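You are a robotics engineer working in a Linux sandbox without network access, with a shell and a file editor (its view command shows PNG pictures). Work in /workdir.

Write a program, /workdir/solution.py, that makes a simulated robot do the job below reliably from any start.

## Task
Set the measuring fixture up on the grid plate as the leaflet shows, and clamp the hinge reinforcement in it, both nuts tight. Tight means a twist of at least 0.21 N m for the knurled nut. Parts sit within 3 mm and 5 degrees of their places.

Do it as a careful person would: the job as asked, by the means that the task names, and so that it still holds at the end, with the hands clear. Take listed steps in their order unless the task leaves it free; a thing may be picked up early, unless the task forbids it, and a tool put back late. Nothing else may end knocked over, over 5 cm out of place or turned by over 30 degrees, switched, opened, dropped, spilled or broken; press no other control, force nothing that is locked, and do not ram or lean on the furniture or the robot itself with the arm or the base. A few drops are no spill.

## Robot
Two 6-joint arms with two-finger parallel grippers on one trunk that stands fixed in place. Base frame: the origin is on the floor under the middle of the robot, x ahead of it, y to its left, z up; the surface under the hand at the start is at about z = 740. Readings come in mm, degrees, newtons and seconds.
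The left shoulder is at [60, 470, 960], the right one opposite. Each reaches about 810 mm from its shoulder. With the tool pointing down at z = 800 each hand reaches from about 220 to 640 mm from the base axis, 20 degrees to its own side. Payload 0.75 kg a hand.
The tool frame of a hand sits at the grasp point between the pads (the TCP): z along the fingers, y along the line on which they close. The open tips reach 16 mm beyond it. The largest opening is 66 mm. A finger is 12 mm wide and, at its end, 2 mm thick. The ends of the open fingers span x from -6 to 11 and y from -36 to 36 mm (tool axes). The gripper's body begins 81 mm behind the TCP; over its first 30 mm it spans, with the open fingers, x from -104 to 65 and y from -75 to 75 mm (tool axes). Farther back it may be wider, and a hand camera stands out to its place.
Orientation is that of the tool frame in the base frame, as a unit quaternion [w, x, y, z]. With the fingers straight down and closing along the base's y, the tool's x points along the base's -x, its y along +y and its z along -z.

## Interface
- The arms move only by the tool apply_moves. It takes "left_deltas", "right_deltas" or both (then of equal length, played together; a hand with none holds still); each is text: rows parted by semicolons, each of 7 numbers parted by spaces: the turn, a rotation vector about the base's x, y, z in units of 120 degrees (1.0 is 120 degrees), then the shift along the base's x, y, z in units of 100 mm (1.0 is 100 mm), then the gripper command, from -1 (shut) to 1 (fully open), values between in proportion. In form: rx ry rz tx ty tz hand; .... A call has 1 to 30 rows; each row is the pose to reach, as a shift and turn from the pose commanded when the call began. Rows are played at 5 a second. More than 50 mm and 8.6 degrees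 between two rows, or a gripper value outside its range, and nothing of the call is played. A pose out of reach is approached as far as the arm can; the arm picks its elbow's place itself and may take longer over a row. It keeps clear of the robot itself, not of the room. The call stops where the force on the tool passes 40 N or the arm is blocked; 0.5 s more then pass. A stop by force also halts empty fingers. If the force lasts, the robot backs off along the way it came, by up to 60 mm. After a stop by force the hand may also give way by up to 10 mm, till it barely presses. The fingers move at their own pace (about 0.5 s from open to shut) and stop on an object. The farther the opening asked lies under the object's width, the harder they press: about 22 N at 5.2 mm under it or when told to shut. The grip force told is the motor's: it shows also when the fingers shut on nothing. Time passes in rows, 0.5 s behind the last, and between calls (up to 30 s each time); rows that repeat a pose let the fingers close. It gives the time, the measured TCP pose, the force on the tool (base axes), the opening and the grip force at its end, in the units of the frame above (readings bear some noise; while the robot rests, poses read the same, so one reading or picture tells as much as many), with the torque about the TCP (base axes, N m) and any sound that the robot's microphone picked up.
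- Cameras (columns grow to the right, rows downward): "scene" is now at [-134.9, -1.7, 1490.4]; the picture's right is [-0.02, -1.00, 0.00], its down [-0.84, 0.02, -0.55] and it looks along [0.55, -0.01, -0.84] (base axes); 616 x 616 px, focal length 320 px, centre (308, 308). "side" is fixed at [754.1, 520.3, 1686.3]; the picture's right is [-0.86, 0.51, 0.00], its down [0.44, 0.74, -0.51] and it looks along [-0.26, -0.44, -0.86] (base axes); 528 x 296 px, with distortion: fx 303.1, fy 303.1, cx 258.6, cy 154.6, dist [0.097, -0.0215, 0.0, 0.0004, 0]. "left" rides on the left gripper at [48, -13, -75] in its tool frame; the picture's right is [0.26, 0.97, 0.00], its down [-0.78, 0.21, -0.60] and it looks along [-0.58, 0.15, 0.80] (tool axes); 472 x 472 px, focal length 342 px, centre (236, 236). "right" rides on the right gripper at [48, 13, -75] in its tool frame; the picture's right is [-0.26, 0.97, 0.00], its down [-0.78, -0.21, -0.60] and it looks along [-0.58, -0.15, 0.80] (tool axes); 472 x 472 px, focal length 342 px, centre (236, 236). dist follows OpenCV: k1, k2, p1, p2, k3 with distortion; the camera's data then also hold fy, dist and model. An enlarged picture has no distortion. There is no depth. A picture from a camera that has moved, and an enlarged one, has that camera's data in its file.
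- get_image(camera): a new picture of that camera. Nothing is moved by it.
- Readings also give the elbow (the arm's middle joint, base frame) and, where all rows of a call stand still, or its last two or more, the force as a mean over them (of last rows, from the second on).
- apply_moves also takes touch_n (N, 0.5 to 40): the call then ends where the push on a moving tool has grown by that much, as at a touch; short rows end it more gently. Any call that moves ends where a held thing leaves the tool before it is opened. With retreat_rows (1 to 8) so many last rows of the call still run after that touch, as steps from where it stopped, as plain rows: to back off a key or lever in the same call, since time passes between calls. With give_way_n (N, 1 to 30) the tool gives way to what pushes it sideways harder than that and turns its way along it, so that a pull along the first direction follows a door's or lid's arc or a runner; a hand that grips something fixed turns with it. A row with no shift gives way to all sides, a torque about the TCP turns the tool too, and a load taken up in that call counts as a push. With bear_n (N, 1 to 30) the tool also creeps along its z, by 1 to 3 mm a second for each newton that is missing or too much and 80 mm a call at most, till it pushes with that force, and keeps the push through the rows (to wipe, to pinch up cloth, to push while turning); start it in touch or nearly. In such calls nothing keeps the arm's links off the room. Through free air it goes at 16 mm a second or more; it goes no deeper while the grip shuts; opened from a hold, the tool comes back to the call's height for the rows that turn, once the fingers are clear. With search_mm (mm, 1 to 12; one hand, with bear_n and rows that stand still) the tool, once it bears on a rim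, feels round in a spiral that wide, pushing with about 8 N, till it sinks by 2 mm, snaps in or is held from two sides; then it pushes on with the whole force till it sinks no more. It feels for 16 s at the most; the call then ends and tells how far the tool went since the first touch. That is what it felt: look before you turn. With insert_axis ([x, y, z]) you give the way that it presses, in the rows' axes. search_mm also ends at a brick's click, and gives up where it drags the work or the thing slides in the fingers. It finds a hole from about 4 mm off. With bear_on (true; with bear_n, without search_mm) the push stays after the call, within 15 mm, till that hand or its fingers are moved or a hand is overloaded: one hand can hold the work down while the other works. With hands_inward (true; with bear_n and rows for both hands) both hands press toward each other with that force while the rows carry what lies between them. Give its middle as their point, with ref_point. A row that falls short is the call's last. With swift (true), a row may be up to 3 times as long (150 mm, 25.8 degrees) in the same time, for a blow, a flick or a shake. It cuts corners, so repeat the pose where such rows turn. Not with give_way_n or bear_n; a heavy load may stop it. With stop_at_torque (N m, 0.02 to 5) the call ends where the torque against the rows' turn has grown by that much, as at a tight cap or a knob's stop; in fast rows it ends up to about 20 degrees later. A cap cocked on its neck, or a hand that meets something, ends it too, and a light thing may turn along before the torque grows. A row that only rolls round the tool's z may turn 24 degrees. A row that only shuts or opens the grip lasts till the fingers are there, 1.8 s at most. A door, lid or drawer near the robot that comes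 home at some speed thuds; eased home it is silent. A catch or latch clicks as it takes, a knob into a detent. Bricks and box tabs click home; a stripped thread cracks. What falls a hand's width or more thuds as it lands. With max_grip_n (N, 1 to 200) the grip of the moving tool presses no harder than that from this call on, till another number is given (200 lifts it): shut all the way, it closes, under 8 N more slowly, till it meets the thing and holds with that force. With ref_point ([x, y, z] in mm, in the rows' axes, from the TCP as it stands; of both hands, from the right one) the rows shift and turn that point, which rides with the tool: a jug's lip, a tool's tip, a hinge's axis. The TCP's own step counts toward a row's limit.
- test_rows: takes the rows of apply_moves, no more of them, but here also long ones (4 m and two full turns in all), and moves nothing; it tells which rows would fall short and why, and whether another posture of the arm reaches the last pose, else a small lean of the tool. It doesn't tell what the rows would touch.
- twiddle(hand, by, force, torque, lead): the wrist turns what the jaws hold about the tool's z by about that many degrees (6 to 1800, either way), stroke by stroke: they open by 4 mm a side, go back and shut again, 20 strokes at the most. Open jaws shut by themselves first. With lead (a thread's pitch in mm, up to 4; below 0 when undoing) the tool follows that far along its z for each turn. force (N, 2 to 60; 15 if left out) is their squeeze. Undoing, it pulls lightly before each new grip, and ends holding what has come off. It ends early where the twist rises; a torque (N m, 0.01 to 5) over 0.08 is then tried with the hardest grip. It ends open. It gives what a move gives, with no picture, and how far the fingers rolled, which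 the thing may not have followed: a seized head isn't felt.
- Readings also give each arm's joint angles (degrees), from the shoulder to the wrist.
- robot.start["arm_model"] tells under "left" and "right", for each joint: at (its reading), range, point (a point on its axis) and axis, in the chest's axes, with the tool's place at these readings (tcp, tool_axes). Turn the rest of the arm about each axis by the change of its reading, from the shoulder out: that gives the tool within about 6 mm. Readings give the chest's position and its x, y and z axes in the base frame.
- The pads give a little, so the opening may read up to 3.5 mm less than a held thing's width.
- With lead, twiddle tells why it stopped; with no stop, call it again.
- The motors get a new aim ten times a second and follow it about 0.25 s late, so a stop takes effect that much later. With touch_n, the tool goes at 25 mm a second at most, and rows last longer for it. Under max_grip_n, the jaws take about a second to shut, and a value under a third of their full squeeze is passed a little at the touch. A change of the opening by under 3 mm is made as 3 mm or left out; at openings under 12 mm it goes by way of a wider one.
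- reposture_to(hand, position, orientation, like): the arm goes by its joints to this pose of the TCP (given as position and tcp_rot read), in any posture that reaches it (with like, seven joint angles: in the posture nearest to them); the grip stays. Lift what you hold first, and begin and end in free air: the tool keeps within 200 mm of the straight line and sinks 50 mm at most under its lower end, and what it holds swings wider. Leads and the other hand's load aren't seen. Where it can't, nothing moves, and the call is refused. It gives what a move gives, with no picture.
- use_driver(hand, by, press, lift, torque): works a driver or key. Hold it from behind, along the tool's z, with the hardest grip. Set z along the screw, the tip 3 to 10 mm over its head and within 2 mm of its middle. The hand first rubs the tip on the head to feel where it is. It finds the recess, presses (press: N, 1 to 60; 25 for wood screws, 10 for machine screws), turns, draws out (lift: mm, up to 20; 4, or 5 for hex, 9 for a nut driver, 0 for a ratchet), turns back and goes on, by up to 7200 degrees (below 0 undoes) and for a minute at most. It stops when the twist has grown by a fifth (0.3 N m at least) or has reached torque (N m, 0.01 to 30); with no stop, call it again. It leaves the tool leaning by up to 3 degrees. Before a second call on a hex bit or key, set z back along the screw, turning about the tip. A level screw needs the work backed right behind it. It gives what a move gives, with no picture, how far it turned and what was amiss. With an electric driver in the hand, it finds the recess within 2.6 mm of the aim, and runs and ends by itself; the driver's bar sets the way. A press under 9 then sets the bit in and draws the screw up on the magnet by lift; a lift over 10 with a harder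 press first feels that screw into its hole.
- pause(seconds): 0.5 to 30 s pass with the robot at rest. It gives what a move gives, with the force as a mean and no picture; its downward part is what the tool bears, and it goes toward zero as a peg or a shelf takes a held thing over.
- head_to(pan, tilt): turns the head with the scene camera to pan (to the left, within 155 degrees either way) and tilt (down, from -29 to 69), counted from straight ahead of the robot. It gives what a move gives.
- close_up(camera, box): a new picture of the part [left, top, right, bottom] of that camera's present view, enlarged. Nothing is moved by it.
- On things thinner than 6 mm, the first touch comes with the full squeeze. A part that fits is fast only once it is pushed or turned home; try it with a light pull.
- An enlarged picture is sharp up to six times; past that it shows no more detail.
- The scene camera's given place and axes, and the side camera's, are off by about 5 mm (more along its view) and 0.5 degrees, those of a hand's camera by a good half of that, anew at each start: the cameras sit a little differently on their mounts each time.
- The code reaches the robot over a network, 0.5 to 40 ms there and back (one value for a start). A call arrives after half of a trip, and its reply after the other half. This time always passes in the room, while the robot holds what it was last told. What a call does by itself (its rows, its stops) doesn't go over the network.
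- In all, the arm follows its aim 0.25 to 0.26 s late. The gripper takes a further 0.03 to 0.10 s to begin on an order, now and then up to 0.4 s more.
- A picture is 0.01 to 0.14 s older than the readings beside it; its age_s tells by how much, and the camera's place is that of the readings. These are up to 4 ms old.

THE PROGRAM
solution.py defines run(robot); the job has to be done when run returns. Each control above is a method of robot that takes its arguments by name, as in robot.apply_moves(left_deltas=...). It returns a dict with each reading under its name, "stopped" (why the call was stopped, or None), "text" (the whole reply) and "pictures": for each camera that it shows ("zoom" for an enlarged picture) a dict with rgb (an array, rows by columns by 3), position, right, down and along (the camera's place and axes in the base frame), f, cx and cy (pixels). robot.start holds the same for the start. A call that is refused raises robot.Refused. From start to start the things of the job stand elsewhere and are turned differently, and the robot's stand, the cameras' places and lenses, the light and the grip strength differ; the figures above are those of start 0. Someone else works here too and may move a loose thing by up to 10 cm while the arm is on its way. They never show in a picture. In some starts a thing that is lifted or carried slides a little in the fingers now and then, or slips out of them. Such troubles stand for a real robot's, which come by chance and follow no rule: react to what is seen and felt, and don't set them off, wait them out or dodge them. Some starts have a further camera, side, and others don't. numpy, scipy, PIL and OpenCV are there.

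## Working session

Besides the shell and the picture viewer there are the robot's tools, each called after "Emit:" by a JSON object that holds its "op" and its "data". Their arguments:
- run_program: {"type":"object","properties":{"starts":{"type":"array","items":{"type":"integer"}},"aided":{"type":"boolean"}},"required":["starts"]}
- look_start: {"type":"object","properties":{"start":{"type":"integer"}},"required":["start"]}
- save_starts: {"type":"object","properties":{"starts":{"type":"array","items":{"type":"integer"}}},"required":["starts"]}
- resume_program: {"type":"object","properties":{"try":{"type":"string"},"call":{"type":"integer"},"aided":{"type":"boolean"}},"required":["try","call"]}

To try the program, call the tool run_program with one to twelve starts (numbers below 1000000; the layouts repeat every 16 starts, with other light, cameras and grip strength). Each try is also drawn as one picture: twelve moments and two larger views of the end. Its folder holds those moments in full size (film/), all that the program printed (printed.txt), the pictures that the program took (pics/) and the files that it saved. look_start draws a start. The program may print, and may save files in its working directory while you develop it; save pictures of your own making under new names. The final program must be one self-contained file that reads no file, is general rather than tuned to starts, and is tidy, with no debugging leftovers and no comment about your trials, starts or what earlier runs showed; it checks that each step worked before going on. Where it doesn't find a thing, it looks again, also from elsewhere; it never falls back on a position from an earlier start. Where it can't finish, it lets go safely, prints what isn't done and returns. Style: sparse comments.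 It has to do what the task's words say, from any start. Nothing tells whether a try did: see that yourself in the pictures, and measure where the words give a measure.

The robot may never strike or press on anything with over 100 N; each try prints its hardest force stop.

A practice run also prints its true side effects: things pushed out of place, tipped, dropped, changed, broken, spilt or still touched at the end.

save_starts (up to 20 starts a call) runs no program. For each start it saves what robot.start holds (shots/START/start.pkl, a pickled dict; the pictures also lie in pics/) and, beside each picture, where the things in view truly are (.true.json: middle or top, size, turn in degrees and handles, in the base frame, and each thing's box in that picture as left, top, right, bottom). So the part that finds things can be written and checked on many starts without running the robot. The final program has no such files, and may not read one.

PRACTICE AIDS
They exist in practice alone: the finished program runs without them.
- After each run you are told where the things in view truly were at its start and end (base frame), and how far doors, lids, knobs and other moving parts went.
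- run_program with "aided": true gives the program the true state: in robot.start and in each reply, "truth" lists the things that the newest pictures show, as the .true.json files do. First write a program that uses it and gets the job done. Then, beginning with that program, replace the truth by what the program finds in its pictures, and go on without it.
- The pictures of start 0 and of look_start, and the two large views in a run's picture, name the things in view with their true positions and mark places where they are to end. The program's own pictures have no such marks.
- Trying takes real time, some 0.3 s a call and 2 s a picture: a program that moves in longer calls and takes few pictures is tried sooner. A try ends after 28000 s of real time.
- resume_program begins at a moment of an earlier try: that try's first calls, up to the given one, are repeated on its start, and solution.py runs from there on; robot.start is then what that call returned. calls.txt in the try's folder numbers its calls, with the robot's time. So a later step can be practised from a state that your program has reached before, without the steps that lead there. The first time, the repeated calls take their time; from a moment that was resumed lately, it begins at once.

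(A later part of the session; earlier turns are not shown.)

```bash
cd /workdir && cp final_050.py solution.py && cat src/i_work.py
```

```text
# ---------------------------------------------------------------- taking and placing

PINCH = np.array([2.5, 0, 8])
LIFTING_TORQUE = 8.6
PROBES = np.vstack([[0, 0, 0], circle(1.2, count=6)[[3, 0, 2, 4, 1, 5]], circle(2.3, count=8)[[4, 0, 2, 6, 3, 5, 1, 7]]])


class Worker:
    """One hand's work with one part."""

    def __init__(self, cell, hand, part):
        self.cell, self.rig, self.arm, self.hand = cell, cell.rig, cell.arms[hand], hand
        self.part, self.shape = part, part.shape
        self.load, self.askew, self.width, self.free_level = None, [], 0.0, 0.0

    def surroundings(self):
        near = [thing for thing in self.cell.others(self.part) if thing.distance(self.arm.tool.p) < 210]
        return near + jaws(self.arm.tool, self.arm.gap)

    def look_at_part(self, reach, anew=False):
        """The part's pose as seen within reach of where it was; anew, in whatever way it may rest."""
        part, shape, known = self.part, self.shape, self.surroundings()
        view = self.cell.close_up(self.hand, part.pose(shape.corners), reach + 2)
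        if share_shown(part, view, known) < 0.3:
            trace("hidden", share_shown(part, view, known), view=view, things=[part])  # dev
            return part.pose
        seen, others = find_near(part, view, known, reach), []
        if anew and part.depth and seen.score < 0.6:
            others = [find_near(Thing(shape, pose), view, known, 3) for pose in cocked(shape, part.pose)]
        elif anew and not part.depth and (seen.score < 0.6 or part.pose.lean > 45):
            other = explain(shape, view.project(part.pose(key_point(shape))), view, known + [Thing(PLATE, self.cell.plate)])
            others = [judge(shape, other.pose, view, known, CLOSELY)]
        seen = max([seen] + others, key=lambda thing: thing.score + (thing is seen) * (0.15 if part.depth else 0.04))
        if anew and shape is PIN:
            other = judge(shape, end_for_end(seen.pose), view, known, CLOSELY)
            seen = other if other.score > max(seen.score + 0.1, 0.5) else seen
        trace("look", seen.middle - part.middle, wrap(seen.pose.yaw - part.pose.yaw), seen.score, view=view, things=[seen])  # dev
        if seen.score < SEEN:
            raise Absent("the %s is not where it was" % shape.name)
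        pose = upright_like(seen.pose, shape, part.pose)
        shift, spin = seen.middle - part.middle, turn_of(pose.R @ part.pose.R.T)
        part.depth = max(seen.depth, part.depth * (norm(shift[:2]) < 6))
        if abs(shift[2]) < 3 and norm(spin[:2]) < 4:
            part.pose = part.pose.turned(rz(spin[2]), part.middle).shifted(shift * [1, 1, 0])
        else:
            part.pose = pose
        return pose

    def way_in(self, stop, tool):
        """The shift from the tool's place at a stop to where the open hand comes from."""
        hover = Planner(self.rig, self.part, self.cell.things).approach(stop, self.hand, tool, self.width)[1]
        return (hover or tool.raised(0.8 * HOVER)).p - tool.p

    def grasp(self, leg):
        arm, planned, self.width = self.arm, self.part.pose, leg.hold.width
        relative, back = planned.inv() * leg.pick, self.way_in(leg.start, leg.pick)
        self.cell.park(but=self.hand)
        self.cell.go(arm, arm.joints(leg.pick.shifted(back)))
        seen = self.look_at_part(20, anew=True)
        distance, angle = apart(self.shape, seen, planned)
        if distance > 8 or angle > 10 or arm.joints(seen * relative, 0.3 * SPARE) is None:
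            raise Surprise("the %s lies otherwise than thought" % self.shape.name)
        arm.opening, way, self.free_level = leg.start.opening(self.width), -unit(back), leg.pick.p[2] + 30
        arm.glide((seen * relative).shifted(0.75 * back))
        arm.glide((seen * relative).shifted(-24 * way), 8)
        seen = self.look_at_part(5)
        miss = arm.settle((seen * relative).shifted(-3 * way), PINCH, way, 1.0)
        if miss > 4 or arm.advance(PINCH, (seen * relative)(PINCH), way)[0] > 2.5:
            raise Trouble("the hand does not get down to the %s" % self.shape.name)
        self.close(seen * planned.inv() * leg.start.pose, leg.start.skew)

    def close(self, pose, skew):
        """Shuts the jaws on the part, which comes to about this pose, centred between them, or stays askew."""
        arm, held = self.arm, self.arm.tool.inv() * pose
        arm.grip(*np.arange(arm.opening - 6, self.width, -4), 0)
        trace("grasp", held(self.shape.middle), arm.gap, arm.squeeze)  # dev
        if not -3.5 < arm.gap + 1.2 - self.width < 3.5 + abs(skew) / 15:
            raise Trouble("the %s was missed" % self.shape.name)
        centre = self.shape.middle * [0, 0, 1] if self.shape is not HINGE else [0, 6, 10]
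        self.load = Thing(self.shape, held.shifted([0, -held(centre)[1], 0]), 0.0)
        pivot = self.load.pose(handles(self.shape)[0][2].mean(0))
        self.askew = [self.load.pose.turned(turn(-share * skew * arm.tool.R[2]), pivot)
                      for share in np.linspace(0, 1.2, 1 + int(abs(skew) / 3))[1:]]
        self.free_level, arm.burden = arm.tool.p[2] + self.part.depth + 25, MASSES.get(self.shape, 0.0)

    def draw_in(self):
        """Draws a heavy load along the table, to where the arm is strong enough to lift it."""
        arm, options = self.arm, []
        obstacles = Obstacles([thing for thing in self.cell.others(self.part) if thing.distance(arm.tool.p) < 330])
        for swing in (0, -25, 25, -50, 50):
            way = -rz(azimuth_from(self.hand, arm.tool.p) + swing)[:, 0]
            for distance in range(0, 80, 4):
                tool = arm.tool.shifted(distance * way)
                q, bodies = arm.joints(tool), hand_bodies(self.hand, tool, arm.gap) + [Thing(self.shape, tool * self.load.pose)]
                if q is None or (distance and obstacles.clearance(bodies, 6, table=False) < 5):
                    break
                options.append((max(gravity_torques(self.hand, q)[1], LIFTING_TORQUE) + distance / 500, distance * way))
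        by = min(options, key=lambda option: option[0])[1]
        if by.any():
            burden, arm.burden = arm.burden, 0.0
            arm.glide(arm.tool.shifted(by), 2)
            arm.burden = burden
            trace("drawn", by, gravity_torques(self.hand, arm.q)[1], arm.force)  # dev

    def lift(self):
        """Takes the load up; returns whether it is still held well."""
        grasped = self.load.pose
        if self.shape is HINGE and not self.part.depth:
            self.draw_in()
        else:
            self.arm.glide(self.arm.tool.raised(self.part.depth + 8), 4)
        self.arm.hoist(self.free_level + 5 - self.arm.tool.p[2])
        self.look_in_hand()
        spans = [bearing_span(self.load.pose(face)) for _, width, face, _, _ in handles(self.shape) if width == self.width]
        trace("span", spans)  # dev
        return max(spans, default=9) > 3 or apart(self.shape, self.load.pose, grasped)[0] < 2.5

    def slid(self, pose, view, hiding):
        """The likeliest poses of the load if it has slid or tipped between the pads."""
        tool, shape, found = self.arm.tool, self.shape, []
        sight, part = unit(pose(shape.middle) - view.pose.p), chip(view, pose(shape.middle), shape.size + 16, 2.2)
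        for depth, tip in itertools.product(np.arange(-12, 13, 3), np.arange(-24, 25, 6)):
            start = pose.turned(turn(tool.R[:, 1] * tip), tool(PINCH)).shifted(depth * sight)
            score, moved = slide(shape, start, part, 11, hiding, level=False)
            aside = (moved.p - start.p) @ tool.R[:, 1] + depth * sight @ tool.R[:, 1]
            found.append((score - 0.002 * aside ** 2, moved.shifted(-0.5 * aside * tool.R[:, 1])))
        return [pose for _, pose in sorted(found, key=lambda item: -item[0])[:4]]

    def look_in_hand(self):
        """Finds how the load sits in the jaws; returns the picture."""
        tool, shape, hiding = self.arm.tool, self.shape, self.surroundings()
        if self.arm.gap < self.width - 6:
            raise Trouble("the %s has left the hand" % shape.name)
        known = tool * self.load.pose
        view = self.cell.close_up(self.hand, known(shape.corners), 13)
        usual = 0.9 * outline(shape, known, view, hiding)[3].sum() + 1

        def fit(pose, prior):
            pose, score = refine(shape, pose, chip(view, pose(shape.middle), shape.size + 4, 9), (1.5, 1, 1.5, 1, 5, 1),
                                 hiding, prior, tool.R, prior.local(tool(PINCH)))
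            return pose, score * min(1, outline(shape, pose, view, hiding)[3].sum() / usual) ** 0.6

        part, priors = chip(view, known(shape.middle), shape.size + 8, 3), [known] + [tool * pose for pose in self.askew]
        pose, score = max((fit(start, prior) for prior in priors
                           for start in (prior, slide(shape, prior, part, 4, hiding, level=False)[1])), key=lambda item: item[1])
        for _ in range(3):
            other, better = max((fit(start, start) for start in self.slid(pose, view, hiding)), key=lambda item: item[1])
            if better < score + 0.06:
                break
            trace("wide", score, better, apart(shape, other, pose))  # dev
            pose, score = other, better
        held = upright_like(tool.inv() * pose, shape, self.load.pose)
        pivot = self.load.pose.local(PINCH)  # dev
        trace("in hand", score, held(pivot) - self.load.pose(pivot), turn_of(held.R @ self.load.pose.R.T),  # dev
              view=view, things=[Thing(shape, pose)])  # dev
        if score < SEEN:
            raise Trouble("the %s is not seen in the hand" % shape.name)
        self.load.pose, self.askew = held, []
        return view

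    def holding_at(self, pose):
        """The tool's pose that brings the load to a pose."""
        return pose * self.load.pose.inv()

    def offset(self, goal):
        return goal.inv() * self.arm.tool * self.load.pose

    def carry(self, goal, depth):
        self.free_level = 0.0
        self.cell.go(self.arm, self.arm.joints(self.holding_at(goal.raised(depth + 16))), self.load, [self.part])
        self.free_level = self.arm.tool.p[2]
        self.look_in_hand()

    def probes(self, goal):
        """The goal, then places around it."""
        return [goal.shifted(probe) for probe in PROBES @ rz(azimuth_from(self.hand, goal.p)).T]

    def enter(self, goal, depth):
        """Feels the load into its hole, or over its stud or pins."""
        arm = self.arm
        for probe in self.probes(goal):
            arm.settle(self.holding_at(probe.raised(depth + 3)), self.load.pose.p, -UP)
            left, _ = arm.advance(self.load.pose.p, goal.p + UP * (depth - 4.5), -UP, 3.5)
            trace("enter", probe.p - goal.p, self.offset(goal).p - UP * depth, self.offset(goal).lean, _)  # dev
            if left < 1.3:
                self.look_in_hand()
                if self.offset(goal).p[2] < depth - 2 and self.offset(goal).lean < 6:
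                    return
            arm.glide(self.holding_at(goal.raised(depth + 14)), 6)
            self.look_in_hand()
        raise Trouble("the %s does not go in" % self.shape.name)

    def sink(self, goal, press):
        """Takes the entered load down to the goal."""
        arm = self.arm
        arm.shift(-UP * max(self.offset(goal).p[2] - 4, 0))
        left, lead = arm.advance(self.load.pose.p, goal.p, -UP, press)
        trace("home", self.offset(goal).p, self.offset(goal).lean, lead, arm.force)  # dev
        if left > 3:
            raise Trouble("the %s sticks" % self.shape.name)
        if lead > press:
            arm.shift(UP * lead)

    def centre(self, goal, columns):
        """Takes the load's peg off the wall of its hole, from which a light part jumps when it is let go."""
        for _ in range(4):
            view, axis = self.look_in_hand(), goal.p
            hiding = jaws(self.arm.tool, self.arm.gap) + [Thing(self.shape, self.arm.tool * self.load.pose)]
            for column in columns:
                seen = judge(column.shape, column.pose, view, hiding, (1, 1, 0.3, 0.2, 0.2, 0.2))
                axis = axis + (seen.middle - column.middle) * (seen.score > SEEN)
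            for trims in range(4):
                miss = axis - self.arm.tool(self.load.pose.p)
                trace("centre", _, miss, axis - goal.p)  # dev
                if norm(miss[:2]) < (0.3 if trims else 0.5):
                    break
                self.arm.trim(miss)
            if not trims:
                break

    def set_down(self, goal):
        """Takes the load straight down until it bears."""
        self.arm.glide(self.holding_at(goal.raised(4)), 6)
        _, lead = self.arm.advance(self.load.pose.p, goal.p - 2.5 * UP, -UP, 1.5)
        trace("down", self.offset(goal).p, self.offset(goal).lean, lead)  # dev
        self.arm.shift(UP * lead)

    def release(self, stop):
        """Lets go and withdraws."""
        self.part.pose, self.part.depth, self.part.vouched = stop.seat, stop.depth + stop.drop, False
        self.load, self.arm.burden = None, 0.0
        self.arm.grip(self.width + JAW_PLAY)
        self.arm.glide(self.arm.tool.shifted(self.way_in(stop, self.arm.tool)), 10)
        self.free_level = 0.0

    def check(self):
        """Whether the part rests as it was meant to."""
        meant = self.part.pose
        if agree(self.shape, self.look_at_part(5, anew=True), meant):
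            self.part.pose = meant
        return self.part.pose is meant

    def adapted(self, leg):
        """The leg, with a new posture of the hand if the load has moved in the jaws."""
        shift, angle = apart(self.shape, self.load.pose, leg.place.inv() * leg.stop.pose)
        if shift > 6 or angle > 9:
            trace("adapted", shift, angle)  # dev
            leg = self.best_leg([leg.stop], leg.stop.toll + BLOCKED)
        return leg

    def best_leg(self, stops, limit=np.inf):
        """The best way to bring the load, as it is held, to one of the stops."""
        planner = Planner(self.rig, self.part, self.cell.things, [Hold(self.load.pose.inv(), self.width, 0)])
        leg = planner.best_at(stops, limit, self.hand)[1]
        if leg is None:
            raise Trouble("the %s cannot be set down as it is held" % self.shape.name)
        return leg

    def bring(self, leg):
        """Carries the load to over the leg's end; returns its pose at that end."""
        for _ in range(3):
            leg = self.adapted(leg)
            goal = upright_like(leg.stop.pose, self.shape, leg.place * self.load.pose)
            self.carry(goal, leg.stop.depth)
            if self.adapted(leg) is leg:
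                return goal
        raise Trouble("the %s keeps turning in the hand" % self.shape.name)

    def place(self, leg):
        stop, goal = leg.stop, self.bring(leg)
        if not stop.depth:
            self.set_down(goal)
        else:
            self.enter(goal, stop.depth)
            self.sink(goal.raised(0 if stop.drop else 1.5), 4 if self.shape in (PAD, PIN) else 7)
            if self.shape in (PAD, PIN):
                self.centre(goal, [thing for thing in stop.seats if thing.shape in (GOLD, BLUE)])
        self.release(stop)
        return self.check()

    def straighten(self, stop):
        """Turns the load about its stud into its place."""
        aim = stop.seat
        for _ in range(4):
            self.arm.glide(self.holding_at(aim), 2)
            aim = aim * Pose(R=rz(-self.offset(stop.seat).yaw))
            trace("straighten", self.offset(stop.seat).yaw, self.arm.force)  # dev
            if abs(self.offset(stop.seat).yaw) < 1:
                break
        self.release(stop)
        return self.check()

    def shove(self, leg):
        """Pushes another part along the table with the load."""
        arm, stop = self.arm, leg.stop
        start = upright_like(stop.pose, self.shape, leg.place * self.load.pose)
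        self.carry(start, 5)
        arm.settle(self.holding_at(start), self.load.pose.p, -UP, 1.0)
        arm.glide(self.holding_at(start.shifted(stop.shove)), 3)
        stop.shoved.pose = stop.shoved.pose.shifted(stop.shove - 7 * unit(stop.shove))
        arm.glide(arm.tool.shifted(-5 * unit(stop.shove)), 3)
        arm.glide(arm.tool.raised(25))
        self.put_down()

    def nudge(self, leg):
        """Pushes the part along the table with the shut fingertips."""
        arm, planned, shove = self.arm, self.part.pose, leg.stop.shove
        self.cell.park(but=self.hand)
        self.cell.go(arm, arm.joints(leg.pick.raised(45)))
        seen = self.look_at_part(20, anew=True)
        if max(apart(self.shape, seen, planned)) > 5:
            raise Surprise("the %s lies otherwise than thought" % self.shape.name)
        start = leg.pick.shifted((seen(self.shape.middle) - planned(self.shape.middle)) * [1, 1, 0])
        arm.grip(0)
        self.free_level = leg.pick.p[2] + 45
        arm.glide(start.raised(20))
        arm.settle(start.raised(8), TIP, -UP, 1.0)
        arm.advance(TIP, start(TIP), -UP)
        self.cell.forget(self.part)
        arm.glide(start.shifted(shove), 3)
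        trace("nudged", arm.tool.p - start.p - shove)  # dev
        self.rise()
        arm.grip(OPEN / 2)

    def put_down(self):
        """Sets the load down at a free place."""
        self.look_in_hand()
        others = self.cell.others(self.part)
        Worker.place(self, self.best_leg(table_stops(self.shape, others, 8) + hole_stops(self.shape, others, self.cell.plate)))

    def leg_aside(self):
        """The way to a free place on the table where the load rests as it did before."""
        stops = table_stops(self.shape, self.cell.things, 8)
        return self.best_leg([stop for stop in stops if abs(stop.pose.lean - self.part.pose.lean) < 30])

    def move(self, leg):
        """Does a leg of the part's way; returns whether the part rests at its end."""
        if leg.hold is None:
            return self.nudge(leg)
        self.grasp(leg)
        if self.shape is FINGER and self.part.depth and norm(self.part.pose.p - leg.stop.seat.p) < 8:
            return self.straighten(leg.stop)
        if not self.lift():
            Worker.place(self, Leg(leg.hand, leg.hold, None, leg.pick, None, leg.start))
            raise Surprise("the %s slid in the hand" % self.shape.name)
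        if leg.start.skew and isinstance(self.shape, Turned) and abs(self.load.pose.R[1, 2]) > 0.1:
            Worker.place(self, self.leg_aside())
            raise Surprise("the %s sat askew in the hand" % self.shape.name)
        return self.shove(leg) if leg.stop.shoved else self.place(leg)

    def rise(self):
        if self.arm.tool.p[2] < self.free_level - 2:
            self.arm.glide(self.arm.tool.raised(self.free_level - self.arm.tool.p[2]), 5)
        if self.arm.tool.p[2] < self.free_level - 12:
            raise Trouble("the %s hand is held back" % self.hand)

    def back_out(self):
        """After trouble, leaves the hand empty and free."""
        arm = self.arm
        for _ in range(4):
            if not self.load or arm.gap < self.width - 6:
                break
            try:
                self.rise()
                self.put_down()
            except Trouble:
                trace("TROUBLE again", _tb.format_exc(0).strip()[-70:])  # dev
                arm.setbacks.append(arm.tool)
        if self.load and arm.gap > self.width - 6:
            self.lower()
        if self.load:
            self.cell.forget(self.part)
            self.load, arm.burden = None, 0.0
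        arm.grip(max(arm.opening, arm.gap + JAW_PLAY, self.width + JAW_PLAY))
        with contextlib.suppress(Trouble):
            self.rise()

    def lower(self):
        """Takes the load straight down onto whatever is below, but not where it was so badly taken."""
        with contextlib.suppress(Trouble):
            if norm((self.arm.tool.p - self.part.middle)[:2]) < 40:
                self.rise()
                self.cell.go(self.arm, self.arm.joints(self.leg_aside().place.raised(25)), self.load, [self.part])
        with contextlib.suppress(Trouble):
            self.arm.glide(self.arm.tool.raised(-6), 2)
            for _ in range(6):
                if self.arm.advance(PINCH, UP * TABLE, -UP, 7)[1] > 7:
                    break


# ---------------------------------------------------------------- running a nut down its stud

PITCH, KNURL, STRIDE, TIGHT = 1.25, 28.0, 4.0, 0.21


def wrench_hold(tilt):
    """The tool's pose in the nut's frame for turning it, the fingertips clear of what it clamps."""
    R = tool_axes(0, tilt)
    tool = Pose(-R @ [2.5, 0, 10], R)
    return tool.raised(5.5 - tool(EXTREMES[:4])[:, 2].min())


class NutRunner(Worker):
    """Turns a nut by strokes of the leaning hand about the stud."""

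    def swing(self, seat, hand, hold, heights):
        """The longest run of the nut's turns, falling, through which a hand can follow it in this hold."""
        arm = self.cell.arms[hand]
        obstacles = Obstacles([thing for thing in self.cell.others(self.part) if thing.distance(seat.p) < 330])
        centre = azimuth_from(hand, seat.p) - heading(hold.R[:, 2] if abs(hold.R[2, 2]) < 0.99 else -hold.R[:, 0])

        def free(angle):
            tools = [Pose(seat.p + UP * height, rz(angle)) * hold for height in heights]
            q = arm.joints(tools[0], SPARE)
            if q is None or q[2] < 49 or q[4] < 14 or abs(q[[3, 5]]).max() > 150:
                return False
            bodies = [hand_bodies(hand, tool, KNURL + JAW_PLAY) for tool in tools]
            return all(obstacles.clearance(body[2:], 6) > 5 and obstacles.clearance(body[:2], 4) > 3 for body in bodies)

        angles = centre + np.arange(60, -61, -STRIDE)
        return max((list(run) for ok, run in itertools.groupby(angles, free) if ok), key=len, default=[])

    def arc(self, seat, hold, angles, height):
        poses = [Pose(seat.p + UP * (height + PITCH * (angle - angles[0]) / 360), rz(angle)) * hold for angle in angles]
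        path = [q for q in map(self.arm.joints, poses) if q is not None]
        if len(path) < 3:
            raise Trouble("the %s hand cannot turn the nut" % self.hand)
        return path

    def place(self, leg):
        """Starts the nut on its thread."""
        seat, height = leg.stop.pose, leg.stop.depth
        now = (self.adapted(leg).place * self.load.pose).yaw
        angles = self.swing(seat, self.hand, self.load.pose.inv(), [height - 2])
        angles = angles if len(angles) > 3 else now + np.arange(10, -11, -STRIDE)
        trace("swing", len(angles))  # dev
        goal = Pose(seat.p, rz(angles[0]))
        self.carry(goal, height)
        return self.start(goal, height, angles)

    def start(self, goal, height, angles):
        """Presses the nut on and turns it, until a light pull leaves it there."""
        arm = self.arm
        for probe in self.probes(goal):
            arm.settle(self.holding_at(probe.raised(height + 3)), self.load.pose.p, -UP)
            arm.advance(self.load.pose.p, goal.p + UP * (height - 4), -UP)
            arm.follow(self.arc(probe, self.load.pose.inv(), angles, height - 3))
            arm.follow(arm.line(arm.tool.raised(4), 2))
            self.look_in_hand()
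            trace("pulled", self.offset(goal).p - UP * height, arm.force)  # dev
            if self.offset(goal).p[2] < height - 0.5:
                arm.glide(arm.tool.raised(-1), 2)
                self.release(Stop(goal.raised(self.offset(goal).p[2])))
                self.part.depth = 4
                return True
            arm.glide(arm.tool.raised(12), 4)
        raise Trouble("the nut does not take its thread")

    def best_swing(self, seat):
        """The hand, hold and turns for the longest strokes."""
        def merit(way):
            hand, hold, angles = way
            tool = Pose(seat.p, rz(np.mean(angles or [0]))) * hold
            return min(len(angles), 22) + hold.lean / 30 - self.cell.arms[hand].misgivings(tool.p, tool.R)

        return max(((hand, hold, self.swing(seat, hand, hold, [0, 8]))
                    for hand in SIDE for hold in map(wrench_hold, (25, 30, 35, *range(38, 60, 2)))), key=merit)

    def height(self, seat):
        """How high the nut stands over its seat, by a look."""
        view = self.cell.close_up(self.hand, self.part.pose(NUT.corners), 10)
        hiding = self.surroundings()
        seen = max((judge(NUT, seat.raised(rise), view, hiding, (0.6, 0.6, 3, 0.1, 0.1, 0.1)) for rise in range(11)),
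                   key=lambda thing: thing.score)
        trace("nut", seen.pose.p - seat.p, seen.score, view=view, things=[seen])  # dev
        if seen.score < SEEN:
            raise Absent("the nut is not seen on its stud")
        self.part.pose = seat.raised(max(seen.pose.p[2] - seat.p[2], 0))
        return self.part.pose.p[2] - seat.p[2]

    def stroke(self, seat, hold, angles, height, **options):
        """Grips, turns, lets go and swings back; returns how far the hand turned and whether the twist stopped it."""
        arm, path = self.arm, self.arc(seat, hold, angles, height)
        arm.grip(0)
        if abs(arm.gap + 1.2 - KNURL) > 3.5:
            raise Trouble("the nut was missed")
        before = arm.tool
        stopped = arm.follow(path[1:], **options)
        turned = -turn_of(arm.tool.R @ before.R.T)[2]
        trace("stroke", (arm.tool * hold.inv()).p - seat.p - UP * height, turned, arm.moment[2], arm.force, arm.gap, arm.squeeze)  # dev
        arm.grip(KNURL + JAW_PLAY)
        if arm.follow([q for q, angle in zip(path, angles) if angles[0] - angle < max(turned - 2, 1)][::-1]):
            raise Trouble("the %s hand was stopped" % self.hand)
        return turned, "torque" in (stopped or "")

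    def spin(self, seat, hold, angles, height, drop):
        """Strokes for the nut to sink by drop, or until it keeps resisting."""
        sunk, stalls = 0.0, 0
        while sunk < drop and stalls < 3:
            turned, stalled = self.stroke(seat, hold, angles, max(height - sunk, 0), stop_at_torque=0.3)
            sunk, stalls = sunk + PITCH * max(turned, 10) / 360, (stalls + 1) * stalled

    def tighten(self, seat, hold, angles):
        """Turns with the whole grip until the nut meets the wanted twist twice running."""
        for _ in range(4):
            for _ in range(4):
                self.stroke(seat, hold, angles, 0)
            if all(self.stroke(seat, hold, angles, 0, stop_at_torque=TIGHT)[1] for _ in range(2)):
                return True
        return False

    def take_position(self, seat):
        """Brings the open jaws around the nut; returns the hold and the turns of a stroke."""
        self.hand, hold, angles = self.best_swing(seat)
        trace("strokes", self.hand, 180 - hold.lean, len(angles))  # dev
        if len(angles) < 4:
            raise Trouble("no hand has room to turn the nut")
        arm = self.arm = self.cell.arms[self.hand]
        first = Pose(self.part.pose.p, rz(angles[0])) * hold
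        self.cell.park(but=self.hand)
        self.cell.go(arm, arm.joints(first.raised(30)))
        arm.opening, self.free_level = KNURL + JAW_PLAY, first.p[2] + 30
        arm.glide(first.raised(20), 8)
        arm.glide(first, 4)
        stretched = min(q[2] for q in self.arc(seat, hold, angles, 0)) < 53
        return hold, np.linspace(angles[0], angles[-1], len(angles) if stretched else len(angles) // 2 + 1)

    def run_down(self, seat):
        """Turns the nut down to its seat and tight; returns whether the twist was felt."""
        hold, angles = self.take_position(seat)
        heights = [self.height(seat)]
        while heights[-1] > 1.5:
            self.spin(seat, hold, angles, heights[-1], min(2.5, heights[-1] - 0.5))
            heights.append(self.height(seat))
            if len(heights) > 3 and heights[-4] - heights[-1] < 1:
                self.part.placed = heights[-1] < 8.5
                raise Trouble("the nut does not go down")
        self.spin(seat, hold, angles, heights[-1], heights[-1] + 0.5)
        felt = self.tighten(seat, hold, angles[angles > angles[0] - 50])
        if self.height(seat) > 1.5:
            raise Trouble("the nut is not down")
        self.rise()
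        return felt
```

```bash
cd /workdir && cat src/j_job.py src/h_cell.py
```

```text
# ---------------------------------------------------------------- the job

@dataclass(eq=False)
class Step:
    """A part's place in the plate's frame, how deep it is set in, and from how high it is let go."""
    shape: Shape
    place: tuple
    depth: float
    drop: float


STEPS = [Step(GOLD, (25, 75, -14), 14, 3), Step(GOLD, (-25, 75, -14), 14, 3),
         Step(BLUE, (25, -75, -14), 14, 3), Step(BLUE, (-25, -75, -14), 14, 3),
         Step(PAD, (25, 75, 20), 10, 3), Step(PAD, (25, -75, 40), 10, 3),
         Step(PIN, (-25, 75, 20), 10, 3), Step(PIN, (-25, -75, 40), 10, 3),
         Step(BLACK_SPACER, (75, 75, 0), 62, 2.5), Step(WHITE_SPACER, (75, -75, 0), 82, 2.5),
         Step(HINGE, (0, 0, 40), 13, 1.5),
         Step(FINGER, (75, 75, 42), 20, 1.5), Step(FINGER, (75, -75, 62), 20, 1.5),
         Step(NUT, (75, 75, 52), 10, 0), Step(NUT, (75, -75, 72), 10, 0),
         Step(SPHERE, (-75, 125, -14), 14, 3), Step(SPHERE, (-75, -125, -14), 14, 3)]
PATIENCE = 20
FAULTS = (Trouble, ArithmeticError, LookupError, ValueError, cv2.error)


class Job:
    def __init__(self, robot):
        self.cell = Cell(robot)
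        self.rig, self.worker, self.trouble, self.lost = self.cell.rig, None, None, []
        self.tightened, self.corrections, self.clamps_checked = {}, collections.Counter(), False
        self.reachable, self.strandings, self.stuck_at = set(), dict.fromkeys(PARTS, 0), []
        self.mishap = np.array([530, 0, TABLE])

    def seat(self, step):
        return self.cell.plate * Pose(step.place)

    def part_at(self, step):
        """The part that has been set in a step's place, if any."""
        return next((thing for thing in self.cell.things if thing.placed and thing.shape is step.shape
                     and norm((thing.pose.p - self.seat(step).p)[:2]) < 5), None)

    def open_steps(self):
        return [step for step in STEPS if not self.part_at(step) or (step.shape is NUT and step not in self.tightened)]

    def goal(self, step):
        seat = self.seat(step)
        bearing = (HINGE, FINGER) if step.shape in (FINGER, NUT) else ()
        seats = tuple(thing for thing in self.cell.things
                      if thing.placed and (thing.distance(seat.p) < 3 or thing.shape in bearing))
        return Stop(seat.raised(step.drop), step.depth - step.drop, 0, step.drop, seats)

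    def to_come(self, before=None):
        """The parts of the fixture that are yet to be set, up to a step."""
        return [Thing(step.shape, self.seat(step), placed=True)
                for step in itertools.takewhile(lambda step: step is not before, self.open_steps())
                if not self.part_at(step)]

    def stranded(self):
        """A loose part that would be hard to take once the fixture has grown."""
        fixed, loose = split_loose(self.cell.things)
        for part in (part for part in loose if part not in self.reachable):
            self.reachable.add(part)
            last = [step for step in STEPS if step.shape is part.shape][-1]
            now, later = (Planner(self.rig, part, things).best_at(starts_of(part, things), 14)[0]
                          for things in (fixed, fixed + self.to_come(last)))
            if later > min(now + 3, 14) and last is not self.open_steps()[0]:
                self.reachable.remove(part)
                return part
        return None

    def aside(self, part, room=()):
        """The way to a free place on the table, out of the room that another part needs."""
        others = self.cell.others(part) + self.to_come() + list(room)
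        return plan(self.rig, part, self.cell.things, table_stops(part.shape, others, 8))

    def stack(self, thing):
        """A part of the fixture, and those that are set over it."""
        parts, stack = [part for part in map(self.part_at, STEPS) if part], [thing]
        for part in parts[parts.index(thing) + 1:]:
            stack += [part] * any(overlaps(Thing(below.shape, below.pose.raised(6)), part) for below in stack)
        return stack

    def hindrance(self, part):
        """What has to come off the fixture first, for a hand to get at a loose part."""
        parts = [thing for thing in map(self.part_at, STEPS) if thing]
        near = sorted(parts, key=lambda thing: thing.distance(part.middle))[:5]
        stacks = [set(self.stack(thing)) for thing in near if thing.distance(part.middle) < 70]
        stacks += [a | b for a, b in itertools.combinations(stacks, 2) if not (a <= b or b <= a)]
        for removed in sorted(stacks, key=len):
            things = self.cell.others(*removed)
            if all(thing.shape is not NUT for thing in removed) and movable(self.rig, part, things):
                return max(removed, key=parts.index)
        return None

    def first_move(self, ways):
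        """What to do first on the best of these ways: a part and its leg."""
        way, room = min(ways, key=lambda way: way.cost), []
        for _ in range(3):
            if not way.legs:
                break
            if not way.blockers:
                trace("=====", way.part.shape.name, way.cost, [(leg.hand, round(180 - leg.place.lean)) for leg in way.legs], way.legs[0].start.skew)  # dev
                return way.part, way.legs[0]
            room += way.room
            ways = [self.aside(blocker, room) for blocker in way.blockers]
            way = min(ways, key=lambda way: way.cost)
        for stuck in ways:
            way = plan_shove(self.rig, stuck.part, self.cell.things, self.stuck_at)
            if way.legs:
                trace("===== shove", stuck.part.shape.name, way.cost, way.part.shape.name, way.legs[0].stop.shove, way.legs[0].stop.pose.lean)  # dev
                self.stuck_at.append(stuck.part.middle)
                way.part.placed = False
                return way.part, way.legs[0]
        for stuck in ways:
            self.cell.verify(stuck.part)
            hindrance = self.hindrance(stuck.part) if stuck.part.vouched else None
            if hindrance:
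                trace("===== hindrance", stuck.part.shape.name, hindrance.shape.name, hindrance.middle)  # dev
                hindrance.placed = False
                self.reachable.discard(stuck.part)
                return self.first_move([self.aside(hindrance)])
        raise Stuck("no way was found to take the %s" % way.part.shape.name)

    def choose(self, step, goal):
        for part in self.cell.things:
            if part.shape is HINGE and part.loose and part.depth:
                return self.first_move([self.aside(part)])
        part = self.stranded()
        if part:
            self.strandings[part.shape] += 1
            try:
                if self.strandings[part.shape] < 10:
                    return self.first_move([self.aside(part)])
            except Trouble:
                self.reachable.add(part)
        ways, loose = [], [thing for thing in self.cell.things if thing.shape is step.shape and thing.loose]
        for part in sorted(loose, key=lambda thing: -thing.pose.p[1] * np.sign(step.place[1])):
            ways.append(plan(self.rig, part, self.cell.things, [goal]))
            if ways[-1].cost < 7.5:
                break
        if not ways:
            self.lost = []
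            raise Stuck("no %s was found" % step.shape.name)
        return self.first_move(ways)

    def accept(self, step, part):
        part.placed, part.vouched = True, False
        if step.shape is not NUT:
            part.pose, part.depth = self.seat(step), step.depth

    def set_part(self, step):
        """Does the next move toward having the step's part in its place."""
        for part in self.cell.things:
            if part.loose and part.shape is step.shape and agree(step.shape, part.pose, self.seat(step)):
                return self.accept(step, part)
        goal = self.goal(step)
        part, leg = self.choose(step, goal)
        self.reachable.discard(part)
        self.worker = (NutRunner if leg.stop is goal and step.shape is NUT else Worker)(self.cell, leg.hand, part)
        if self.worker.move(leg) and leg.stop is goal:
            self.accept(step, part)

    def finger_is_true(self, step):
        """Looks at the finger under a step's nut; one that has turned is to be set anew, and its nut tightened again."""
        finger = self.part_at(STEPS[STEPS.index(step) - 2])
        seen = self.cell.inspect(finger, [finger.pose * Pose(R=rz(yaw)) for yaw in range(-40, 41, 10) if yaw])
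        if seen is None or apart(FINGER, seen.pose, finger.pose)[1] < 3.3 + 0.5 * self.corrections[step]:
            return True
        self.corrections[step] += 1
        finger.pose, finger.placed = Pose(finger.pose.p, rz(seen.pose.yaw)), False
        self.tightened.pop(step, None)
        return False

    def clamp(self, step):
        if self.finger_is_true(step):
            self.worker = NutRunner(self.cell, "left", self.part_at(step))
            self.tightened[step] = self.worker.run_down(self.seat(step))

    def look_at_seat(self, step):
        """A part that has left the hand may have come down in or over its place."""
        seat = self.seat(step)
        guesses = [seat.raised(rise) for rise in range(5, min(step.depth, 20) + 1, 5)] + cocked(step.shape, seat)
        guesses += [seat * Pose(R=rz(yaw)) for yaw in range(-180, 180, 15) if step.shape is FINGER]
        seen = self.cell.inspect(Thing(step.shape, seat), guesses)
        if seen and (step.shape is HINGE or (seen.score > 0.45 + 0.1 * leans(seen.pose) and norm((seen.pose.p - seat.p)[:2]) < 4)):
            seen.pose, seen.depth = upright_like(seen.pose, step.shape, seat), step.depth
            seen.placed, seen.vouched = step.shape is NUT, True
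            self.cell.things.append(seen)

    def look_at_seats(self):
        """Looks for each newly missing part at its next place."""
        empty = [step for step in self.open_steps() if not self.part_at(step)]
        for shape in dict.fromkeys(self.cell.missing()):
            if self.cell.missing().count(shape) > self.lost.count(shape):
                self.look_at_seat(next(step for step in empty if step.shape is shape))

    def take_stock(self):
        """Backs out of the last trouble, and brings the picture of the table up to date."""
        cell, worker, trouble = self.cell, self.worker, self.trouble
        self.worker = self.trouble = None
        if isinstance(trouble, Surprise):
            return
        if worker and trouble:
            self.mishap = worker.arm.tool.p
            worker.arm.setbacks.append(worker.arm.tool)
            worker.back_out()
            if isinstance(trouble, Absent):
                (cell.verify if worker.part.placed else cell.disown)(worker.part)
            if norm(self.mishap - cell.plate.p) < 200:
                self.look_at_seats()
        cell.refresh()
        self.look_at_seats()
        if cell.missing() and cell.missing() != self.lost:
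            cell.search(self.mishap)
        self.lost = cell.missing()

    def work(self):
        tries = collections.Counter()
        while tries[len(self.open_steps())] < PATIENCE:
            tries[len(self.open_steps())] += 1
            try:
                self.take_stock()
                checkpoint(self)  # dev
                steps = self.open_steps()
                if steps and steps[0].shape is SPHERE and not self.clamps_checked:
                    self.clamps_checked = all([self.finger_is_true(step) for step in STEPS if step.shape is NUT])
                elif steps:
                    (self.clamp if self.part_at(steps[0]) else self.set_part)(steps[0])
                else:
                    return
            except FAULTS as trouble:
                trace("TROUBLE", str(trouble) if isinstance(trouble, Trouble) else "CRASH " + _tb.format_exc().replace("\n", "|"))  # dev
                self.trouble = trouble
                tries[len(self.open_steps())] += 3 * isinstance(trouble, Stuck)

    def leave(self):
        """Lets go of everything, and takes the hands clear."""
        with contextlib.suppress(*FAULTS):
            if self.worker:
                self.worker.back_out()
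        with contextlib.suppress(*FAULTS):
            self.cell.park()

    def report(self):
        steps = self.open_steps()
        for step in steps:
            side = "left " if step.place[1] > 0 else "right " if step.place[1] < 0 else ""
            print("Not done: the %s%s is not %s." % (side, step.shape.name, "tight" if self.part_at(step) else "in its place"))
        if steps and self.trouble:
            print("The last trouble: %s." % self.trouble)
        if not all(self.tightened.values()):
            print("A nut is down and was turned with the whole grip, but its twist was not felt.")
        if not steps:
            print("The fixture is set up and the hinge reinforcement is clamped.")


def run(robot):
    robot = Recorder(robot)  # dev
    job = Job(robot)
    try:
        job.cell.prepare()
        job.work()
    except FAULTS as trouble:
        job.trouble = trouble
    job.leave()
    job.report()


# ---------------------------------------------------------------- what stands where

PARK = {hand: ik(hand, np.array([250, 520 * side, 1020]), tool_axes(15 * side, 0)) for hand, side in SIDE.items()}


def looking(hand, target, distance, azimuth, elevation, roll=0):
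    """The tool's pose at which the hand's camera looks at a target."""
    axes = rz(azimuth) @ ry(elevation) @ np.array([[0.0, 0, 1], [1, 0, 0], [0, 1, 0]]) @ rz(roll)
    return Pose(target - distance * axes[:, 2], axes) * CAMERA[hand].inv()


def calibration_postures(hand, plate, count=9):
    """Postures as unlike as can be, all with a good view of the plate; the safest comes first."""
    options = []
    for distance, swing, elevation, roll in itertools.product((200, 260, 330), (-45, 0, 45), (35, 55, 75), (-70, 0, 70)):
        pose = looking(hand, plate([-15, 30 * SIDE[hand], 0]), distance, azimuth_from(hand, plate.p) + swing, elevation, roll)
        q = ik(hand, pose.p, pose.R)
        if within_limits(q, 4 * SPARE) and q[4] > 18 and pose(EXTREMES)[:, 2].min() > 875 and pose.p[0] < plate.p[0] + 60:
            options.append((elevation - 0.2 * (abs(roll) + abs(swing)) + 0.01 * distance, q))
    Q = np.array([q for _, q in sorted(options, key=lambda option: -option[0])])
    chosen = [0]
    while len(chosen) < min(count, len(Q)):
        chosen.append(int(np.argmax(norm((Q[:, None] - Q[chosen]) * [3, 2, 2, 1, 1.5, 1]).min(1))))
    order = [chosen.pop(0)]
    while chosen:
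        order.append(chosen.pop(int(np.argmin(norm(Q[chosen] - Q[order[-1]])))))
    return Q[order]


def best_view(views, point):
    return max(views, key=lambda view: min(*view.project(point), *(view.size - view.project(point))) / view.f)


class Cell:
    """The things on the table, kept up to date by looking."""

    def __init__(self, robot):
        self.rig, self.things, self.ghosts, self.colours = Rig(robot), [], [], {}
        self.arms, self.looked_at, self.covered = self.rig.arms, [], 0

    @property
    def plate(self):
        return self.rig.calibration.plate

    def others(self, *left_out):
        return [thing for thing in self.things if thing not in left_out]

    def go(self, arm, q, load=None, without=()):
        for pace in (24 if load else 40, 5, 2):
            start = arm.q
            if not arm.follow(route(arm, q, self.others(*without), load, pace)):
                return
            if not arm.drags(start, q):
                break
        raise Trouble("the %s arm was stopped on its way" % arm.hand)

    def park(self, but=None):
        for hand, arm in self.arms.items():
            if hand != but and abs(arm.q - PARK[hand]).max() > 4:
                try:
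                    self.go(arm, PARK[hand])
                except Trouble:
                    arm.glide(arm.tool.shifted(UP * 40 + 15 * unit((SHOULDER[hand] - arm.tool.p) * [1, 1, 0])))
                    self.go(arm, PARK[hand])

    def close_up(self, camera, points, margin):
        view = self.rig.close_up(camera, points, margin)
        view.grey, view.table = self.colours[camera]
        view.shade, view.glare = (0.45, 0.85) if camera in SIDE else (0.0, 0.0)
        return view

    def find_plate(self):
        for pan, tilt in ((0, 50), (0, 44), (12, 50), (-12, 50)):
            self.rig.call("head_to", pan=pan, tilt=tilt)
            self.rig.lenses["scene"] = self.rig.picture("scene")
            view = self.rig.close_up("scene", box((390, 670), (-330, 330), (PLATE_TOP,)), 0)
            plate = match_grid(view, np.array([530, 0, PLATE_TOP]), np.arange(-10, 11, 2), 220, 21)[0]
            if plate is not None and self.aim_scene(plate):
                return plate
        raise Trouble("the plate was not found")

    def aim_scene(self, plate):
        """Takes the scene camera's true place and colours from the plate."""
        view = self.rig.close_up("scene", plate(HOLES), 40)
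        if sight_plate(view, plate, 40) is None:
            return False
        self.rig.lenses["scene"].pose = view.pose
        self.colours["scene"] = plate_tone(view, plate), table_tone(view, plate)
        return True

    def set_fixtures(self):
        plate = self.plate
        view = self.close_up("scene", plate(box((100, 480), (-330, 330), (-20, 200))), 0)
        self.things = [Thing(PLATE, plate, placed=True),
                       *(Thing(STUD, plate * Pose(top), placed=True) for top in STUDS.values()),
                       locate(LEAFLET, plate * Pose([200, 0, -20]), view, 160, np.arange(-14, 15))]

    def calibrate(self, arm):
        calibration, colours = self.rig.calibration, []
        for q in calibration_postures(arm.hand, self.plate):
            self.go(arm, q)
            view = self.rig.picture(arm.hand)
            holes = sight_plate(view, self.plate, 70 if len(colours) < 3 else 15)
            if holes is not None and holes.sum() >= 8:
                calibration.add(arm.hand, arm.q, view, holes)
                calibration.solve()
                colours.append((plate_tone(view, self.plate), table_tone(view, self.plate)))
        if len(colours) < 4:
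            raise Trouble("the %s camera does not see the plate" % arm.hand)
        self.colours[arm.hand] = np.median(colours, axis=0)
        self.park()

    def prepare(self):
        for hand, arm in self.arms.items():
            arm.anchor(PARK[hand])
        self.rig.calibration.plate = self.find_plate()
        self.set_fixtures()
        for arm in self.arms.values():
            self.calibrate(arm)
        self.aim_scene(self.plate)
        self.set_fixtures()
        for shape, xy in RACKS.items():
            self.things.append(Thing(shape, self.plate * Pose([*xy, -20])))
            self.find_rack(self.things[-1], 30)
        self.survey()

    def find_rack(self, rack, swing):
        view = self.close_up("scene", rack.pose(rack.shape.corners), 130)
        rough = locate(rack.shape, rack.pose, view, 120, np.arange(-swing, swing + 1, 3))
        rack.pose = locate(rack.shape, rough.pose, view, 6, np.arange(-3, 4)).pose

    def missing(self):
        return [shape for shape, count in PARTS.items() for _ in range(count - sum(t.shape is shape for t in self.things))]

    def tiles(self):
        return [self.close_up("scene", box((x - 155, x + 155), (y - 160, y + 160), (750,)), 25)
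                for x in (330, 640) for y in (-480, -160, 160, 480)]

    def gone(self, thing, views):
        """Whether the views show that a thing is no longer in its place."""
        known, view = self.others(thing), best_view(views, thing.middle)
        if thing.vouched or share_shown(thing, view, [other for other in known if other.distance(thing.middle) < 400]) < 0.5:
            return False
        seen = judge(thing.shape, thing.pose, view, known)
        return seen.score < 0.22 or norm(seen.middle - thing.middle) > 9

    def forget(self, thing):
        self.things = self.others(thing)

    def survey(self):
        """Looks over the whole table from the head, and finds what is missing or has moved."""
        views = self.tiles()
        for thing in [thing for thing in self.things if thing.shape in (*PARTS, *RACKS) and self.gone(thing, views)]:
            trace("gone", thing.shape.name, thing.middle)  # dev
            if thing.shape in RACKS:
                self.find_rack(thing, 45)
            elif not thing.placed:
                self.forget(thing)
            elif HINGE not in self.missing():
                self.verify(thing)
        found = discover(views, self.missing(), self.things)
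        ghosts = [thing for thing in found if any(norm(thing.middle - ghost) < 4 for ghost in self.ghosts)]
        if ghosts:
            found = discover(views, self.missing(), self.things + ghosts)
        trace("found", len(found), len(ghosts), [(t.shape.name, t.middle, round(t.pose.lean)) for t in found if len(found) < 5])  # dev
        self.things += found
        for thing in found:
            if thing.score < 0.5:
                self.verify(thing)

    def refresh(self):
        """Parks the arms and makes sure that all is where it is believed to be."""
        self.park()
        views = [self.close_up("scene", box((260, 800), (y - 230, y + 230), (750,)), 0) for y in (-400, 0, 400)]
        if self.missing() or any(self.gone(thing, views) for thing in self.things if thing.shape in (*PARTS, *RACKS)):
            self.survey()

    def face(self, thing, distances=(170, 230, 300)):
        """Takes a hand's camera to where it sees a thing best; returns the hand, and what else it sees."""
        obstacles, options = Obstacles(self.things), []
        near = [other for other in self.others(thing) if other.distance(thing.middle) < 300]
        for hand, distance, swing, elevation in itertools.product(SIDE, distances, (-50, -25, 0, 25, 50), (30, 45, 60, 75, 90)):
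            tool = looking(hand, thing.middle, distance, azimuth_from(hand, thing.middle) + swing, elevation)
            q, lens = self.arms[hand].joints(tool, SPARE), copy.copy(self.rig.lenses[hand])
            if q is not None and obstacles.clearance(hand_bodies(hand, tool, OPEN), 30) > 25:
                lens.pose = tool * CAMERA[hand]
                shown = share_shown(thing, lens, near + jaws(tool, OPEN) + [Thing(BODY, Pose())])
                options.append((shown - 0.02 * strain(q) - distance / 1500 - abs(elevation - 55) / 300, hand, q))
        if not options:
            raise Trouble("no hand gets a view of the %s" % thing.shape.name)
        _, hand, q = max(options, key=lambda option: option[0])
        arm = self.arms[hand]
        self.park(but=hand)
        arm.opening = OPEN
        self.go(arm, q)
        return hand, self.others(thing) + jaws(arm.tool, arm.gap)

    def inspect(self, thing, guesses=()):
        """The thing as a hand's camera sees it, near its pose or near one of the guesses; None if it is not there."""
        shape, poses = thing.shape, [thing.pose, *guesses]
        hand, known = self.face(thing, (260, 330) if shape is HINGE else (170, 230, 300))
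        view = self.close_up(hand, np.vstack([pose(shape.corners) for pose in poses]), 40 if shape is HINGE else 8)
        seen = [find_near(Thing(shape, pose), view, known, 3) for pose in poses]
        seen += [find_hinge(thing.pose, view, known, 60)] if shape is HINGE and seen[0].score < 0.45 else []
        seen = max(seen, key=lambda guess: guess.score)
        trace("inspect", shape.name, seen.middle - thing.middle, wrap(seen.pose.yaw - thing.pose.yaw), seen.pose.lean, seen.score, view=view, things=[seen])  # dev
        return seen if seen.score > SEEN else None

    def disown(self, thing):
        """Forgets a part that is not there, whatever the head's camera makes of that place."""
        self.forget(thing)
        self.ghosts.append(thing.middle)

    def verify(self, thing):
        """Keeps a doubtful part only if a close look shows it; one that has come out of its seat is loose again."""
        guesses = [thing.pose.raised(rise) for rise in (-6, -3, 3, 7) if thing.placed]
        guesses += [thing.pose * Pose(R=rz(yaw)) for yaw in range(-40, 41, 10) if thing.shape is FINGER]
        seen = self.inspect(thing, guesses)
        thing.vouched = seen is not None and (seen.score > 0.42 or not thing.placed)
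        if not thing.vouched:
            self.disown(thing)
        elif thing.placed and thing.shape in PEGS and seen.middle[2] > thing.middle[2] + 4:
            thing.pose, thing.placed = seen.pose, False

    def look_around(self, spot):
        """Takes in the missing parts that a hand's camera sees at a spot; returns that view and where else some may lie."""
        hand, known = self.face(Thing(NUT, Pose(spot - 8 * UP)), (230, 300, 360))
        views, hints = [self.close_up(hand, spot, margin) for margin in (1000, 45)], []
        for view, propped in itertools.product(views[::-1], (False, True)):
            for rough in discover([view], self.missing(), known, 0.2, propped):
                seen = find_near(rough, self.close_up(hand, rough.pose(rough.shape.corners), 10), known, 5)
                trace("searched", propped, seen.shape.name, seen.middle, seen.pose.lean, rough.score, seen.score, view=view, things=[seen])  # dev
                if seen.score > 0.45 and sum(norm(seen.middle - ghost) < 6 for ghost in self.ghosts) < 2:
                    self.things.append(Thing(seen.shape, seen.pose if propped else rough.pose, depth=seen.depth, vouched=True))
                    known.append(self.things[-1])
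                elif norm(rough.middle - spot) > 30:
                    hints.append(rough.middle)
        return views[0], known, hints

    def search(self, near):
        """Looks for the missing parts with the hands' cameras: where something shows, near a place, and behind things."""
        spots = np.array([[x, y, levels_at((x, y), self.things)[0] + 8]
                          for x in range(220, 861, 20) for y in range(-660, 661, 20)])
        odds = (np.min([thing.distance(spots) for thing in self.things], axis=0) > 3) * np.exp(-norm(spots - near) / 170)
        odds *= 1 + 6 * hidden(spots, self.rig.camera("scene").p, self.things + [Thing(BODY, Pose())])
        hints = [view.on_level(pixel, PLATE_TOP)
                 for view in self.tiles() for _, pixel, _ in seeds(view, set(self.missing()), self.things)]
        hints, close = sorted(hints, key=lambda hint: norm(hint - near))[:4], np.exp(-(norm(spots[:, None] - spots) / 45) ** 2)
        for _ in range(14):
            if not self.missing():
                break
            hints = [hint for hint in hints if sum(norm(hint - spot) < 20 for spot in self.looked_at) < 2]
            left = odds * 0.15 ** self.covered
            spot = hints.pop(0) if hints else spots[np.argmax(left * (close @ left))]
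            trace("look around", spot, len(hints))  # dev
            self.looked_at.append(spot)
            self.covered = self.covered + (norm(spots - spot) < 30)
            with contextlib.suppress(Trouble):
                view, known, more = self.look_around(spot)
                hints += more
                shown = view.inside(view.project(spots), 30) & (norm(spots - view.pose.p) < 450)
                self.covered += shown & ~hidden(spots, view.pose.p, known)
        if not self.missing():
            self.looked_at, self.covered = [], 0
```

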